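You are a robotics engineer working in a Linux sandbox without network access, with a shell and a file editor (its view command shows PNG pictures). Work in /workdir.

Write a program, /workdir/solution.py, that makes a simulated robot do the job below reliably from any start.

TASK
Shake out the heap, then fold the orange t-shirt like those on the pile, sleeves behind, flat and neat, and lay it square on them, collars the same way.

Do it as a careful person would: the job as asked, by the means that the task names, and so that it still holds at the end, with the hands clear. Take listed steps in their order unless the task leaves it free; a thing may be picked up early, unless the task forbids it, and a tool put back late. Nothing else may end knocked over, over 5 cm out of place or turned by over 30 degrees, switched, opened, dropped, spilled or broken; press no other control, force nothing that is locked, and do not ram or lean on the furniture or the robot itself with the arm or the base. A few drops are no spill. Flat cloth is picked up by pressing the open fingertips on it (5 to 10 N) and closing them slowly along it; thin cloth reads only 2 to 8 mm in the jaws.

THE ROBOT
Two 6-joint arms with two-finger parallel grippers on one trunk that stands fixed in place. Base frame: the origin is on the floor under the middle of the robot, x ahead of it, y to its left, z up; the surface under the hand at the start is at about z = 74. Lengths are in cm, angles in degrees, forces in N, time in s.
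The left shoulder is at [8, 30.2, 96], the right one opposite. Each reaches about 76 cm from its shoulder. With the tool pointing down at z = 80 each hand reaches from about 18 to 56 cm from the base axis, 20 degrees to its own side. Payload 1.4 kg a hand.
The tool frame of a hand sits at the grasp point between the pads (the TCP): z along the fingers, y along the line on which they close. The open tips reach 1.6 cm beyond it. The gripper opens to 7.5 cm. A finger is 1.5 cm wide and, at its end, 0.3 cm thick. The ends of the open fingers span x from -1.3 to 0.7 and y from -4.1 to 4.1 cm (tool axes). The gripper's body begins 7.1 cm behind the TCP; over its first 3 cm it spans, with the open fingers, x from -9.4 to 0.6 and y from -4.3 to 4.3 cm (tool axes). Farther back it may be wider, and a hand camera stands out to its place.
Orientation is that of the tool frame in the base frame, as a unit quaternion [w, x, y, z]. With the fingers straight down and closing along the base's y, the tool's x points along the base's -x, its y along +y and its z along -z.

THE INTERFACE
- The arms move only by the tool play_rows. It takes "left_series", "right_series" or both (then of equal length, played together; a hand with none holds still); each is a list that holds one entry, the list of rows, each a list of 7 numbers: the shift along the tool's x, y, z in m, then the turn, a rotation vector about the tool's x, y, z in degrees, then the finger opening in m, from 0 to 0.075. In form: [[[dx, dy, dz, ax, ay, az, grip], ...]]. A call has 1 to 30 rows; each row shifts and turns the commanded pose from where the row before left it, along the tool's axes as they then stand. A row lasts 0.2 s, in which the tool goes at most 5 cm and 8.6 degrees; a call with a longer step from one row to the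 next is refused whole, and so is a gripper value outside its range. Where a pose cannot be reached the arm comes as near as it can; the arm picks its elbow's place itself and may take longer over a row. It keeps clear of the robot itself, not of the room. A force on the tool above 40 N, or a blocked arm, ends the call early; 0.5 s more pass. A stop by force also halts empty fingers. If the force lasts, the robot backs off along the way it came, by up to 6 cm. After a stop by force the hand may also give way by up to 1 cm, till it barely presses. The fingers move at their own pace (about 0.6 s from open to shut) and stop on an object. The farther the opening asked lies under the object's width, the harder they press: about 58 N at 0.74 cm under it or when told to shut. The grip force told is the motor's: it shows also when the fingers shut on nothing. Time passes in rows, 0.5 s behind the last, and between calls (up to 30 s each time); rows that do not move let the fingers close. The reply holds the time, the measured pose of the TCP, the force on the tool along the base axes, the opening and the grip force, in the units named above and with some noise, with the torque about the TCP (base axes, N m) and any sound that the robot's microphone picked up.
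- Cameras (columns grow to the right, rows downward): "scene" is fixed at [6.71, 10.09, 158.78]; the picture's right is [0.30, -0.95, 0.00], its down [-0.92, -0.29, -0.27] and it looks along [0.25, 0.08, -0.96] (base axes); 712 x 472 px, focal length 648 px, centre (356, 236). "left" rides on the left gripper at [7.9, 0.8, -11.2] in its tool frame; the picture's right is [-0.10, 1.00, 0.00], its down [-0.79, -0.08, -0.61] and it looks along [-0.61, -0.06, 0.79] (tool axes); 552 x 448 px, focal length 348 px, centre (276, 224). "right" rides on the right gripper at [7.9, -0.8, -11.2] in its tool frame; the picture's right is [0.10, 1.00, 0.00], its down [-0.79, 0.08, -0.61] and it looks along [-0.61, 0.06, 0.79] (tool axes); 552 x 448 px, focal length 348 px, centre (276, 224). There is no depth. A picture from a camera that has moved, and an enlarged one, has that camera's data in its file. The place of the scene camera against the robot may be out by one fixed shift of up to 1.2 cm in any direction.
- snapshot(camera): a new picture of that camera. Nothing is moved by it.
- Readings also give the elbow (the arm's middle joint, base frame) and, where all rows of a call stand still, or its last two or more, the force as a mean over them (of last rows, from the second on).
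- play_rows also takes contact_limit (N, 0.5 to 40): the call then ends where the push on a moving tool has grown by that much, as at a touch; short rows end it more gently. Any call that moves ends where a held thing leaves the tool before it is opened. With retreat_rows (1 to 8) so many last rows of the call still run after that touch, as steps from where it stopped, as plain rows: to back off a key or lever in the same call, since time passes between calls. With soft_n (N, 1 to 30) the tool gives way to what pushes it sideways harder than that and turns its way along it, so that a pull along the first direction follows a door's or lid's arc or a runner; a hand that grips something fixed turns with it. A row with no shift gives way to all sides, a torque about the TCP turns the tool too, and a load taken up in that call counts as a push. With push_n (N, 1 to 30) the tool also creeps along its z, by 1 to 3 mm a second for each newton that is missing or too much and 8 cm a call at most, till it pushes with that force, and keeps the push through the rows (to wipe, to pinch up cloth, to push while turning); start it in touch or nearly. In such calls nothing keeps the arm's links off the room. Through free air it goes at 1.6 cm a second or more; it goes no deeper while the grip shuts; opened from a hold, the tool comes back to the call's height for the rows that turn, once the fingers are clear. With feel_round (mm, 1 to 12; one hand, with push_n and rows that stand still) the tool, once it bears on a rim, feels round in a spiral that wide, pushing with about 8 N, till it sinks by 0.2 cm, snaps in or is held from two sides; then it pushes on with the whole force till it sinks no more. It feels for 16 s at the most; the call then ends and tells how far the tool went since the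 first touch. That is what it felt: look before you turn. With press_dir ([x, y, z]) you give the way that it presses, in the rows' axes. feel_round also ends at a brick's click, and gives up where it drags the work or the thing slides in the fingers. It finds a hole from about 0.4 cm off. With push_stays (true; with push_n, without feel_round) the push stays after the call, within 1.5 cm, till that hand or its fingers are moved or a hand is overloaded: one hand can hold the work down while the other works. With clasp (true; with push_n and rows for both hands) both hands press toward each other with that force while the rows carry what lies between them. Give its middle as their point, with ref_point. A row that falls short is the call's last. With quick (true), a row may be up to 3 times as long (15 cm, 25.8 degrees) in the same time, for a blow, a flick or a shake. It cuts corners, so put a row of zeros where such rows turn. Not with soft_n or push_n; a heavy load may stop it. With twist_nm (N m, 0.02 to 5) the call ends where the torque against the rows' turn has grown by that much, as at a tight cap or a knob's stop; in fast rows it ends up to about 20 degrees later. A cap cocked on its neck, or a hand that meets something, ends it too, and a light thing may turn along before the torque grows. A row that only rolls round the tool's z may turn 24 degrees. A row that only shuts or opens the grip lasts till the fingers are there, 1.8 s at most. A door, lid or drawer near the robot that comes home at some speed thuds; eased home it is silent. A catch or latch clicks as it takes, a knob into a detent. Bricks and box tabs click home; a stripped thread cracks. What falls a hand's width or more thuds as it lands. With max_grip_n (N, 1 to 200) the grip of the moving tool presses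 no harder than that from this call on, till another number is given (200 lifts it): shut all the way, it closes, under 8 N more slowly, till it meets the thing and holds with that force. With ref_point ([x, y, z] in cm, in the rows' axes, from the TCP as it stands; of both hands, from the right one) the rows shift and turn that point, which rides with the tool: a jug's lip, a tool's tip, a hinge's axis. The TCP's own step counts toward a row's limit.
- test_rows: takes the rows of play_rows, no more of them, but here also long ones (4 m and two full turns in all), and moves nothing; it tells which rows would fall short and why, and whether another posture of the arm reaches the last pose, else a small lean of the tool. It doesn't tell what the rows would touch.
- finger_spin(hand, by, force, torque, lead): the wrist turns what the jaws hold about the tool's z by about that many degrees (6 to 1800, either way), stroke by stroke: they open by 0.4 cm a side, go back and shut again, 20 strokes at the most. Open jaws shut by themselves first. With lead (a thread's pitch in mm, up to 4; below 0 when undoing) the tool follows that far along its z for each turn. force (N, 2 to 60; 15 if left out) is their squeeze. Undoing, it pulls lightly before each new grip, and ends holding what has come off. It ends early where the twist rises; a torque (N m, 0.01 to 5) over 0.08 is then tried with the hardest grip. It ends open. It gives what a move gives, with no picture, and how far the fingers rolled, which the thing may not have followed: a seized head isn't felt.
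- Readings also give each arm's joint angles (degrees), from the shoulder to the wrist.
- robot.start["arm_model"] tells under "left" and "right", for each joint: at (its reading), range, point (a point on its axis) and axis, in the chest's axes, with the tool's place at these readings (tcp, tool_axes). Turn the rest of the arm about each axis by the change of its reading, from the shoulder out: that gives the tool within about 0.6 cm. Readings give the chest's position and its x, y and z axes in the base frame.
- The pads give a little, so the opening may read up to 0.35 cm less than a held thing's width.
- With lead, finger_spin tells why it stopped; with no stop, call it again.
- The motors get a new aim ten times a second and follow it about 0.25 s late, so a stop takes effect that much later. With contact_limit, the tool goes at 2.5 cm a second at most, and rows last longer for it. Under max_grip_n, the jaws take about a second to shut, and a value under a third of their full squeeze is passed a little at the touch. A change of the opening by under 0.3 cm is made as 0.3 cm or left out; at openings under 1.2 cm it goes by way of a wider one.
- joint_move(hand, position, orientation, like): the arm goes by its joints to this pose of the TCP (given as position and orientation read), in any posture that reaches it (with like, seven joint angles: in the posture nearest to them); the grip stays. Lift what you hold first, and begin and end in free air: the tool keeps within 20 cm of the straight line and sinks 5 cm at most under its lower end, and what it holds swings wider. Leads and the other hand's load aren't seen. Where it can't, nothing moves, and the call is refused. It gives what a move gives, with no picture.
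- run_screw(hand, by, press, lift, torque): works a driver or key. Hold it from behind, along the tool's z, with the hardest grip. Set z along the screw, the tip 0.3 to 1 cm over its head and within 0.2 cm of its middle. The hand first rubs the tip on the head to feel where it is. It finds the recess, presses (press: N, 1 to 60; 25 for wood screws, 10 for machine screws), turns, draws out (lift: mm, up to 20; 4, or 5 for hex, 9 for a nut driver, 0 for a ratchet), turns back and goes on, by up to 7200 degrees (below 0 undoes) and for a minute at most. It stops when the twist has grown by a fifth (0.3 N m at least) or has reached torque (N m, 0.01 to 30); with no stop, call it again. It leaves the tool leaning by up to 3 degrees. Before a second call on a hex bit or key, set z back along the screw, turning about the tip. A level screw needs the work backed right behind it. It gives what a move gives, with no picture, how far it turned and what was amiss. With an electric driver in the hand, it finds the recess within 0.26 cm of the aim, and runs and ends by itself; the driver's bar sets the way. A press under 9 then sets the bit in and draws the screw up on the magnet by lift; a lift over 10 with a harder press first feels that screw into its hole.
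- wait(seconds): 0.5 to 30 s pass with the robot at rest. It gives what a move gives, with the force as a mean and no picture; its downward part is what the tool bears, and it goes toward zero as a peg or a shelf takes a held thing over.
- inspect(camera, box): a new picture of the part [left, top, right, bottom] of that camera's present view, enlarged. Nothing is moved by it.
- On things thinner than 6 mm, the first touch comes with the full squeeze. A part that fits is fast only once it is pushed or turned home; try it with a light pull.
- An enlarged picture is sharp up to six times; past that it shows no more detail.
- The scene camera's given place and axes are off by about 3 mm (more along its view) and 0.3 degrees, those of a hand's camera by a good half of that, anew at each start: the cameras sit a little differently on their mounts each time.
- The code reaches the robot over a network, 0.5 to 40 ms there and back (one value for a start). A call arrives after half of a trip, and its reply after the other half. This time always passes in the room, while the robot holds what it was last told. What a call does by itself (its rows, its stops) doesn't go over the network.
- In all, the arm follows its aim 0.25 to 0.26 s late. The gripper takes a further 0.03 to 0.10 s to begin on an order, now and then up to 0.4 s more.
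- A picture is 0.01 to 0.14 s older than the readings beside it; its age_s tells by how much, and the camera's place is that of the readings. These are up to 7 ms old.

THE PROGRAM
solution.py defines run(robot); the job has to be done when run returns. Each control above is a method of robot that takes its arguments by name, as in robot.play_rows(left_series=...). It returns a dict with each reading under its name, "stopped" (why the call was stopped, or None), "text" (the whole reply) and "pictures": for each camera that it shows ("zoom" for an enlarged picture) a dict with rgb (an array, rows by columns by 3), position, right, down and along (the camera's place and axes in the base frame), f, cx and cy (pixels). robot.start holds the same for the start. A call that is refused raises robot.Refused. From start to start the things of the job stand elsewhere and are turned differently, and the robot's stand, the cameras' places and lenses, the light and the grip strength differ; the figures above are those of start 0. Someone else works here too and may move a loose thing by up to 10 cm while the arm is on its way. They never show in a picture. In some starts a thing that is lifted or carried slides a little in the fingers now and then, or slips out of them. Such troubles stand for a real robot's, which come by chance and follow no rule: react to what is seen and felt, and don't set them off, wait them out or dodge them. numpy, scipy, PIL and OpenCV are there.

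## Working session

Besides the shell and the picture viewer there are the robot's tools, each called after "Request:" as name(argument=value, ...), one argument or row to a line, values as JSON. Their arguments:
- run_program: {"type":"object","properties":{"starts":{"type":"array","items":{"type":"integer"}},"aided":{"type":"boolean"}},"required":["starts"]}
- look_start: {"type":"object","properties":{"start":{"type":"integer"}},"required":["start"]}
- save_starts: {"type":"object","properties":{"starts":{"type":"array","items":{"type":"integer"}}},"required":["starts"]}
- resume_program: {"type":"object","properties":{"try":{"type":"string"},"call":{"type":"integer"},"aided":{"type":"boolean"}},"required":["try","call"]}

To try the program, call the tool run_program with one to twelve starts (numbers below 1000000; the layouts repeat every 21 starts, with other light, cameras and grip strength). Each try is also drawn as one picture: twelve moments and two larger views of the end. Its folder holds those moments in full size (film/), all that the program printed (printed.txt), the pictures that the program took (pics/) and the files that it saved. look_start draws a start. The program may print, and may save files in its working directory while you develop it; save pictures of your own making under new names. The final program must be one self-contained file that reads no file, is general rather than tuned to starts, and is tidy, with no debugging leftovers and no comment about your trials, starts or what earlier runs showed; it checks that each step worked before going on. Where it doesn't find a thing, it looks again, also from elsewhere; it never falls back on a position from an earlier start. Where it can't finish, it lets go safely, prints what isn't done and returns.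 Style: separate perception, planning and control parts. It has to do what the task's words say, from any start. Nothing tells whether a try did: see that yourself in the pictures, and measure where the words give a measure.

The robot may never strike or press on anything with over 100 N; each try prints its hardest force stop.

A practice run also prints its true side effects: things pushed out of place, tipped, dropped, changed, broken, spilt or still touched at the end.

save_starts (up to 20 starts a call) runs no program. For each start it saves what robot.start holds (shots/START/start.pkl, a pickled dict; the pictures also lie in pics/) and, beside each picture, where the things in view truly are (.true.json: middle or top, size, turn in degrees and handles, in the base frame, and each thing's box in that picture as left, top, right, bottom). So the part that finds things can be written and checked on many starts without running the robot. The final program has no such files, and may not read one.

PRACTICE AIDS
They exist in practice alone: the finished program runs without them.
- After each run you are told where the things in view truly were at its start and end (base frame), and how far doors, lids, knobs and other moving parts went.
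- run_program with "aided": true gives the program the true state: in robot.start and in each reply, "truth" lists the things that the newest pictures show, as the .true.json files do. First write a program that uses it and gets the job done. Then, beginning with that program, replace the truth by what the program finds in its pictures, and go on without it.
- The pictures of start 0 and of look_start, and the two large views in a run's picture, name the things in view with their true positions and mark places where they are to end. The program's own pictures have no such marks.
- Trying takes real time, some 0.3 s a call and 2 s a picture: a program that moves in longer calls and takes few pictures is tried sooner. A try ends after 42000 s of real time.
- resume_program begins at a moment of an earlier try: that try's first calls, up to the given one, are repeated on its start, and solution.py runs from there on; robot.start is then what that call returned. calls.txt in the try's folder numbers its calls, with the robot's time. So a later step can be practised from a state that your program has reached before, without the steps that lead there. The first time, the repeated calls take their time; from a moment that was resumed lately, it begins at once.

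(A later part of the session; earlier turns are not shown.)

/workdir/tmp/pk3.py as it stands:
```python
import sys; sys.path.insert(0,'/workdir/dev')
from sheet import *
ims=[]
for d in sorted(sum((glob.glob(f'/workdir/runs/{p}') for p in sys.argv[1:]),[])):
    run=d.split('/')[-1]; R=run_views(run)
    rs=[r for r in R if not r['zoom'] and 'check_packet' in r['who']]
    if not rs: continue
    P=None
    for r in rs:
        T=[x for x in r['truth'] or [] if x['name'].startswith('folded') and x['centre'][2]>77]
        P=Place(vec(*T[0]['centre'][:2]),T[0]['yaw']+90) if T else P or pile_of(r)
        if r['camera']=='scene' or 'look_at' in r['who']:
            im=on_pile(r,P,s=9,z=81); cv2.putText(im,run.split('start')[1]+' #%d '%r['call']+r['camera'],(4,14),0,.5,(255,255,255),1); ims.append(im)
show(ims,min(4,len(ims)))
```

Request:
run_program(
  starts=[163,164,165,166,167,168,169,170,171,172,173,174],
  aided=false,
)

```text
start 163: the program ran to its end; ended at 387 s after 232 calls; force stops 0; side effects: none; picture: runs/062_start163/film.png
truly, at the start (base frame, cm): orange t-shirt middle [32.6, 15.5, 78.1], its own corners (two of the hem, then the upper outer ends) [[42.1, 16.8, 74.9], [31.8, 13.3, 74.1], [41.3, 26.2, 74.8], [40.2, 9.1, 74.1]], the middle of its top edge [22.0, 18.9, 74.4], 12% lying open; folded orange t-shirt middle [50.0, -31.1, 77.9], turned -70.0 degrees
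truly, at the end (base frame, cm): orange t-shirt middle [48.8, -30.8, 80.1], its own corners (two of the hem, then the upper outer ends) [[59.3, -21.1, 79.4], [56.8, -36.0, 80.6], [52.7, -27.2, 80.2], [55.9, -31.7, 79.5]], the middle of its top edge [66.6, -27.3, 79.1], 31% lying open
truly, parts that move: left curtain slides from 0 (shut) to 806 (open) mm: 644.6 at the start, 644.6 to 644.6 on the way, 644.6 at the end

start 164: the program ran to its end; ended at 373 s after 228 calls; force stops 0; side effects: none; picture: runs/062_start164/film.png
truly, at the start (base frame, cm): orange t-shirt middle [27.6, 20.5, 78.1], its own corners (two of the hem, then the upper outer ends) [[37.1, 21.8, 74.9], [26.8, 18.3, 74.1], [36.3, 31.2, 74.8], [35.2, 14.1, 74.1]], the middle of its top edge [17.0, 23.9, 74.4], 12% lying open; folded orange t-shirt middle [43.8, -36.0, 77.9], turned -93.0 degrees; folded orange t-shirt middle [43.2, -35.4, 76.0], turned -96.0 degrees; shirt board middle [43.6, -35.8, 74.5], turned -95.0 degrees
truly, at the end (base frame, cm): orange t-shirt middle [40.9, -36.7, 80.0], its own corners (two of the hem, then the upper outer ends) [[53.6, -31.8, 79.6], [49.0, -45.1, 80.3], [50.1, -35.2, 79.2], [43.5, -38.1, 79.4]], the middle of its top edge [59.8, -36.7, 79.1], 31% lying open; folded orange t-shirt middle [43.6, -36.5, 77.9], turned -93.0 degrees; folded orange t-shirt middle [43.0, -35.8, 76.0], turned -96.0 degrees; shirt board middle [43.5, -36.2, 74.5], turned -95.0 degrees
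truly, parts that move: left curtain slides from 0 (shut) to 806 (open) mm: 644.6 at the start, 644.6 to 644.6 on the way, 644.6 at the end

start 165: the program ran to its end; ended at 483 s after 302 calls; force stops 1, the hardest at 40 N; side effects: none; picture: runs/062_start165/film.png
truly, at the start (base frame, cm): orange t-shirt middle [27.6, 15.5, 78.1], its own corners (two of the hem, then the upper outer ends) [[37.1, 16.8, 74.9], [26.8, 13.3, 74.1], [36.3, 26.2, 74.8], [35.2, 9.1, 74.1]], the middle of its top edge [17.0, 18.9, 74.4], 12% lying open; folded orange t-shirt middle [39.6, -36.6, 77.9], turned -77.0 degrees
truly, at the end (base frame, cm): orange t-shirt middle [38.2, -37.6, 80.0], its own corners (two of the hem, then the upper outer ends) [[50.0, -31.1, 79.1], [48.1, -40.5, 79.2], [40.9, -33.6, 80.3], [41.9, -36.6, 79.5]], the middle of its top edge [56.7, -38.4, 79.1], 31% lying open; folded orange t-shirt middle [41.7, -37.9, 77.9], turned -86.0 degrees; folded orange t-shirt middle [41.1, -37.3, 76.0], turned -88.0 degrees; shirt board middle [41.6, -37.6, 74.5], turned -87.0 degrees
truly, parts that move: left curtain slides from 0 (shut) to 806 (open) mm: 644.6 at the start, 644.6 to 644.6 on the way, 644.6 at the end

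start 166: the program ran to its end; ended at 241 s after 146 calls; force stops 0; side effects: none; picture: runs/062_start166/film.png
truly, at the start (base frame, cm): orange t-shirt middle [31.4, 23.5, 78.1], its own corners (two of the hem, then the upper outer ends) [[21.9, 22.2, 74.9], [32.2, 25.7, 74.1], [22.7, 12.8, 74.8], [23.8, 29.9, 74.1]], the middle of its top edge [42.0, 20.1, 74.4], 12% lying open; folded orange t-shirt middle [46.2, -31.5, 77.9], turned -66.0 degrees; folded orange t-shirt middle [45.4, -31.3, 76.0], turned -68.0 degrees; shirt board middle [45.9, -31.4, 74.5], turned -67.0 degrees
truly, at the end (base frame, cm): orange t-shirt middle [43.4, -32.9, 80.2], its own corners (two of the hem, then the upper outer ends) [[51.5, -26.9, 80.0], [52.9, -36.3, 80.1], [49.0, -27.8, 80.2], [49.8, -33.1, 79.0]], the middle of its top edge [60.0, -24.3, 79.1], 30% lying open; folded orange t-shirt middle [45.0, -32.4, 77.9], turned -66.0 degrees; folded orange t-shirt middle [44.2, -32.1, 76.0], turned -68.0 degrees; shirt board middle [44.8, -32.2, 74.5], turned -67.0 degrees
truly, parts that move: left curtain slides from 0 (shut) to 806 (open) mm: 644.6 at the start, 644.6 to 644.6 on the way, 644.6 at the end

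start 167: the program ran to its end; ended at 1112 s after 644 calls; force stops 0; side effects: none; picture: runs/062_start167/film.png
truly, at the start (base frame, cm): orange t-shirt middle [32.4, 16.3, 78.6], its own corners (two of the hem, then the upper outer ends) [[42.2, 12.1, 74.2], [39.0, 14.0, 74.1], [42.0, 20.3, 77.0], [41.9, 18.9, 74.4]], the middle of its top edge [26.6, 18.4, 81.9], 12% lying open
truly, at the end (base frame, cm): orange t-shirt middle [45.4, -34.0, 80.0], its own corners (two of the hem, then the upper outer ends) [[56.1, -31.0, 80.0], [54.8, -43.9, 79.5], [53.1, -32.1, 79.5], [49.9, -36.2, 79.1]], the middle of its top edge [64.4, -40.5, 79.1], 32% lying open; folded orange t-shirt middle [48.0, -35.6, 77.9], turned -100.0 degrees; folded orange t-shirt middle [47.5, -34.9, 76.0], turned -102.0 degrees; shirt board middle [47.9, -35.3, 74.5], turned -101.0 degrees
This go failed: the fold across is not neat
This go failed: the fold across is not neat
This go failed: the fold across is not neat
This go failed: the fold across is not neat

start 168: the program ran to its end; ended at 420 s after 263 calls; force stops 0; side effects: none; picture: runs/062_start168/film.png
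truly, at the start (base frame, cm): orange t-shirt middle [32.4, 16.3, 78.6], its own corners (two of the hem, then the upper outer ends) [[42.2, 12.1, 74.2], [39.0, 14.0, 74.1], [42.0, 20.3, 77.0], [41.9, 18.9, 74.4]], the middle of its top edge [26.6, 18.4, 81.9], 12% lying open
truly, at the end (base frame, cm): orange t-shirt middle [45.3, -38.7, 80.0], its own corners (two of the hem, then the upper outer ends) [[58.6, -37.4, 79.1], [49.2, -45.8, 80.8], [51.6, -36.4, 79.4], [50.1, -42.2, 79.0]], the middle of its top edge [63.4, -45.5, 79.1], 30% lying open; folded orange t-shirt middle [47.3, -39.4, 77.9], turned -107.0 degrees; folded orange t-shirt middle [46.9, -38.6, 76.0], turned -110.0 degrees; shirt board middle [47.2, -39.1, 74.5], turned -108.0 degrees
truly, parts that move: brown carton left bottom flap turns from 90 (shut) to 0 (open) degrees: 0 at the start, 0 to 0 on the way, 0 at the end; brown carton left wall turns from 90 (shut) to 0 (open) degrees: 2 at the start, 2 to 2 on the way, 2 at the end; brown carton left top flap turns from 90 (shut) to 0 (open) degrees: 0 at the start, 0 to 0 on the way, 0 at the end; left curtain slides from 0 (shut) to 806 (open) mm: 644.6 at the start, 644.6 to 644.6 on the way, 644.6 at the end

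start 169: the program ran to its end; ended at 382 s after 232 calls; force stops 0; side effects: none; picture: runs/062_start169/film.png
truly, at the start (base frame, cm): orange t-shirt middle [32.4, 16.3, 78.6], its own corners (two of the hem, then the upper outer ends) [[42.2, 12.1, 74.2], [39.0, 14.0, 74.1], [42.0, 20.3, 77.0], [41.9, 18.9, 74.4]], the middle of its top edge [26.6, 18.4, 81.9], 12% lying open
truly, at the end (base frame, cm): orange t-shirt middle [42.9, -34.2, 80.2], its own corners (two of the hem, then the upper outer ends) [[55.1, -26.1, 79.5], [50.5, -40.0, 80.0], [45.1, -31.9, 79.7], [48.3, -32.8, 79.0]], the middle of its top edge [58.0, -30.5, 79.1], 29% lying open; folded orange t-shirt middle [44.9, -33.6, 77.9], turned -82.0 degrees; folded orange t-shirt middle [44.2, -33.2, 76.0], turned -84.0 degrees; shirt board middle [44.7, -33.4, 74.5], turned -83.0 degrees

start 170: the program ran to its end; ended at 455 s after 272 calls; force stops 0; side effects: none; picture: runs/062_start170/film.png
truly, at the start (base frame, cm): orange t-shirt middle [32.4, 16.3, 78.6], its own corners (two of the hem, then the upper outer ends) [[42.2, 12.1, 74.2], [39.0, 14.0, 74.1], [42.0, 20.3, 77.0], [41.9, 18.9, 74.4]], the middle of its top edge [26.6, 18.4, 81.9], 12% lying open
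truly, at the end (base frame, cm): orange t-shirt middle [48.6, -35.5, 80.0], its own corners (two of the hem, then the upper outer ends) [[62.7, -31.0, 79.2], [55.8, -43.1, 80.1], [53.1, -33.8, 80.0], [57.5, -35.9, 79.0]], the middle of its top edge [68.2, -37.7, 79.1], 31% lying open; folded orange t-shirt middle [50.1, -36.2, 77.9], turned -97.0 degrees; folded orange t-shirt middle [49.6, -35.5, 76.0], turned -100.0 degrees; shirt board middle [50.0, -35.9, 74.5], turned -99.0 degrees
truly, parts that move: left curtain slides from 0 (shut) to 806 (open) mm: 644.6 at the start, 644.6 to 644.6 on the way, 644.6 at the end

start 171: the program ran to its end; ended at 435 s after 259 calls; force stops 0; side effects: none; picture: runs/062_start171/film.png
truly, at the start (base frame, cm): orange t-shirt middle [31.4, 23.5, 78.1], its own corners (two of the hem, then the upper outer ends) [[21.9, 22.2, 74.9], [32.2, 25.7, 74.1], [22.7, 12.8, 74.8], [23.8, 29.9, 74.1]], the middle of its top edge [42.0, 20.1, 74.4], 12% lying open; folded orange t-shirt middle [49.6, -30.2, 77.9], turned -73.0 degrees; folded orange t-shirt middle [48.8, -29.8, 76.0], turned -76.0 degrees; shirt board middle [49.4, -30.0, 74.5], turned -75.0 degrees
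truly, at the end (base frame, cm): orange t-shirt middle [50.7, -28.0, 80.5], its own corners (two of the hem, then the upper outer ends) [[63.3, -21.4, 79.1], [55.9, -38.8, 80.0], [56.8, -27.0, 80.6], [58.6, -29.0, 79.0]], the middle of its top edge [67.0, -23.3, 79.1], 29% lying open
truly, parts that move: left curtain slides from 0 (shut) to 806 (open) mm: 644.6 at the start, 644.6 to 644.6 on the way, 644.6 at the end
This go failed: the fold across is not neat

start 172: the program ran to its end; ended at 357 s after 244 calls; force stops 0; side effects: none; picture: runs/062_start172/film.png
truly, at the start (base frame, cm): orange t-shirt middle [32.4, 16.4, 78.6], its own corners (two of the hem, then the upper outer ends) [[42.2, 12.1, 74.2], [39.0, 14.0, 74.1], [42.0, 20.3, 77.0], [41.9, 18.9, 74.4]], the middle of its top edge [26.6, 18.5, 81.9], 12% lying open; folded orange t-shirt middle [47.5, -36.3, 77.9], turned -104.0 degrees; folded orange t-shirt middle [47.0, -35.6, 76.0], turned -107.0 degrees; shirt board middle [47.4, -36.0, 74.5], turned -106.0 degrees
truly, at the end (base frame, cm): orange t-shirt middle [44.8, -36.5, 80.1], its own corners (two of the hem, then the upper outer ends) [[56.8, -36.7, 79.1], [51.3, -46.5, 80.5], [51.1, -35.1, 79.9], [48.4, -38.7, 79.0]], the middle of its top edge [63.7, -40.7, 79.1], 30% lying open; folded orange t-shirt middle [47.9, -36.9, 77.9], turned -103.0 degrees; folded orange t-shirt middle [47.5, -36.2, 76.0], turned -106.0 degrees; shirt board middle [47.8, -36.6, 74.5], turned -104.0 degrees
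truly, parts that move: left curtain slides from 0 (shut) to 806 (open) mm: 644.6 at the start, 644.6 to 644.6 on the way, 644.6 at the end

start 173: the program ran to its end; ended at 1251 s after 793 calls; force stops 0; side effects: shirt board was pushed out of place; promo tee is still touched; picture: runs/062_start173/film.png
truly, at the start (base frame, cm): orange t-shirt middle [27.6, 20.5, 78.1], its own corners (two of the hem, then the upper outer ends) [[37.1, 21.8, 74.9], [26.8, 18.3, 74.1], [36.3, 31.2, 74.8], [35.2, 14.1, 74.1]], the middle of its top edge [17.0, 23.9, 74.4], 12% lying open; folded orange t-shirt middle [46.4, -31.7, 77.9], turned -77.0 degrees; folded orange t-shirt middle [45.7, -31.3, 76.0], turned -79.0 degrees; shirt board middle [46.2, -31.5, 74.5], turned -78.0 degrees
truly, at the end (base frame, cm): orange t-shirt middle [47.1, 23.9, 74.7], its own corners (two of the hem, then the upper outer ends) [[69.7, 30.2, 74.2], [36.8, 5.4, 74.2], [41.8, -0.9, 76.2], [67.7, 42.0, 74.1]], the middle of its top edge [64.0, 13.2, 74.2], 53% lying open; folded orange t-shirt middle [48.7, -19.6, 76.0], turned -109.0 degrees; shirt board middle [49.1, -20.0, 74.5], turned -108.0 degrees; folded orange t-shirt middle [49.1, -20.3, 77.9], turned -107.0 degrees
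truly, parts that move: left curtain slides from 0 (shut) to 806 (open) mm: 644.6 at the start, 644.6 to 644.6 on the way, 644.6 at the end
This go failed: the shirt does not lie square on the pile
This go failed: the cloth lies out of reach
This go failed: the fold across is not neat
This go failed: the fold across is not neat
This go failed: the cloth lies out of reach
Not done: the shirt does not lie neatly folded on the pile

start 174: the program ran to its end; ended at 694 s after 406 calls; force stops 0; side effects: none; picture: runs/062_start174/film.png
truly, at the start (base frame, cm): orange t-shirt middle [31.4, 18.5, 78.1], its own corners (two of the hem, then the upper outer ends) [[21.9, 17.2, 74.9], [32.2, 20.7, 74.1], [22.7, 7.8, 74.8], [23.8, 24.9, 74.1]], the middle of its top edge [42.0, 15.1, 74.4], 12% lying open; folded orange t-shirt middle [51.0, -35.1, 77.9], turned -98.0 degrees; folded orange t-shirt middle [50.5, -34.4, 76.0], turned -101.0 degrees; shirt board middle [50.9, -34.8, 74.5], turned -100.0 degrees
truly, at the end (base frame, cm): orange t-shirt middle [48.3, -34.3, 80.2], its own corners (two of the hem, then the upper outer ends) [[62.5, -32.1, 79.1], [52.2, -44.0, 80.2], [51.9, -35.5, 81.4], [55.9, -35.2, 79.0]], the middle of its top edge [66.4, -37.4, 79.1], 30% lying open; folded orange t-shirt middle [49.6, -35.0, 77.9], turned -99.0 degrees; folded orange t-shirt middle [49.1, -34.3, 76.0], turned -102.0 degrees
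truly, parts that move: left curtain slides from 0 (shut) to 806 (open) mm: 644.6 at the start, 644.6 to 644.6 on the way, 644.6 at the end
This go failed: the shirt does not lie square on the pile
```

```bash
cd /workdir; ls; ls runs | tail -15
```

```text
build.py
dev
pics
runs
shots
solution.py
src
src_042
src_052
src_054
src_058
src_059
src_060
src_061
src_062
start0
tmp
061_start160
061_start161
061_start162
062_start163
062_start164
062_start165
062_start166
062_start167
062_start168
062_start169
062_start170
062_start171
062_start172
062_start173
062_start174
```

```bash
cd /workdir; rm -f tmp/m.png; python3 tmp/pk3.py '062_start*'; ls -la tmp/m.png
```

```text
-rw-r--r-- 1 agent agent 5218272 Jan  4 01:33 tmp/m.png
```

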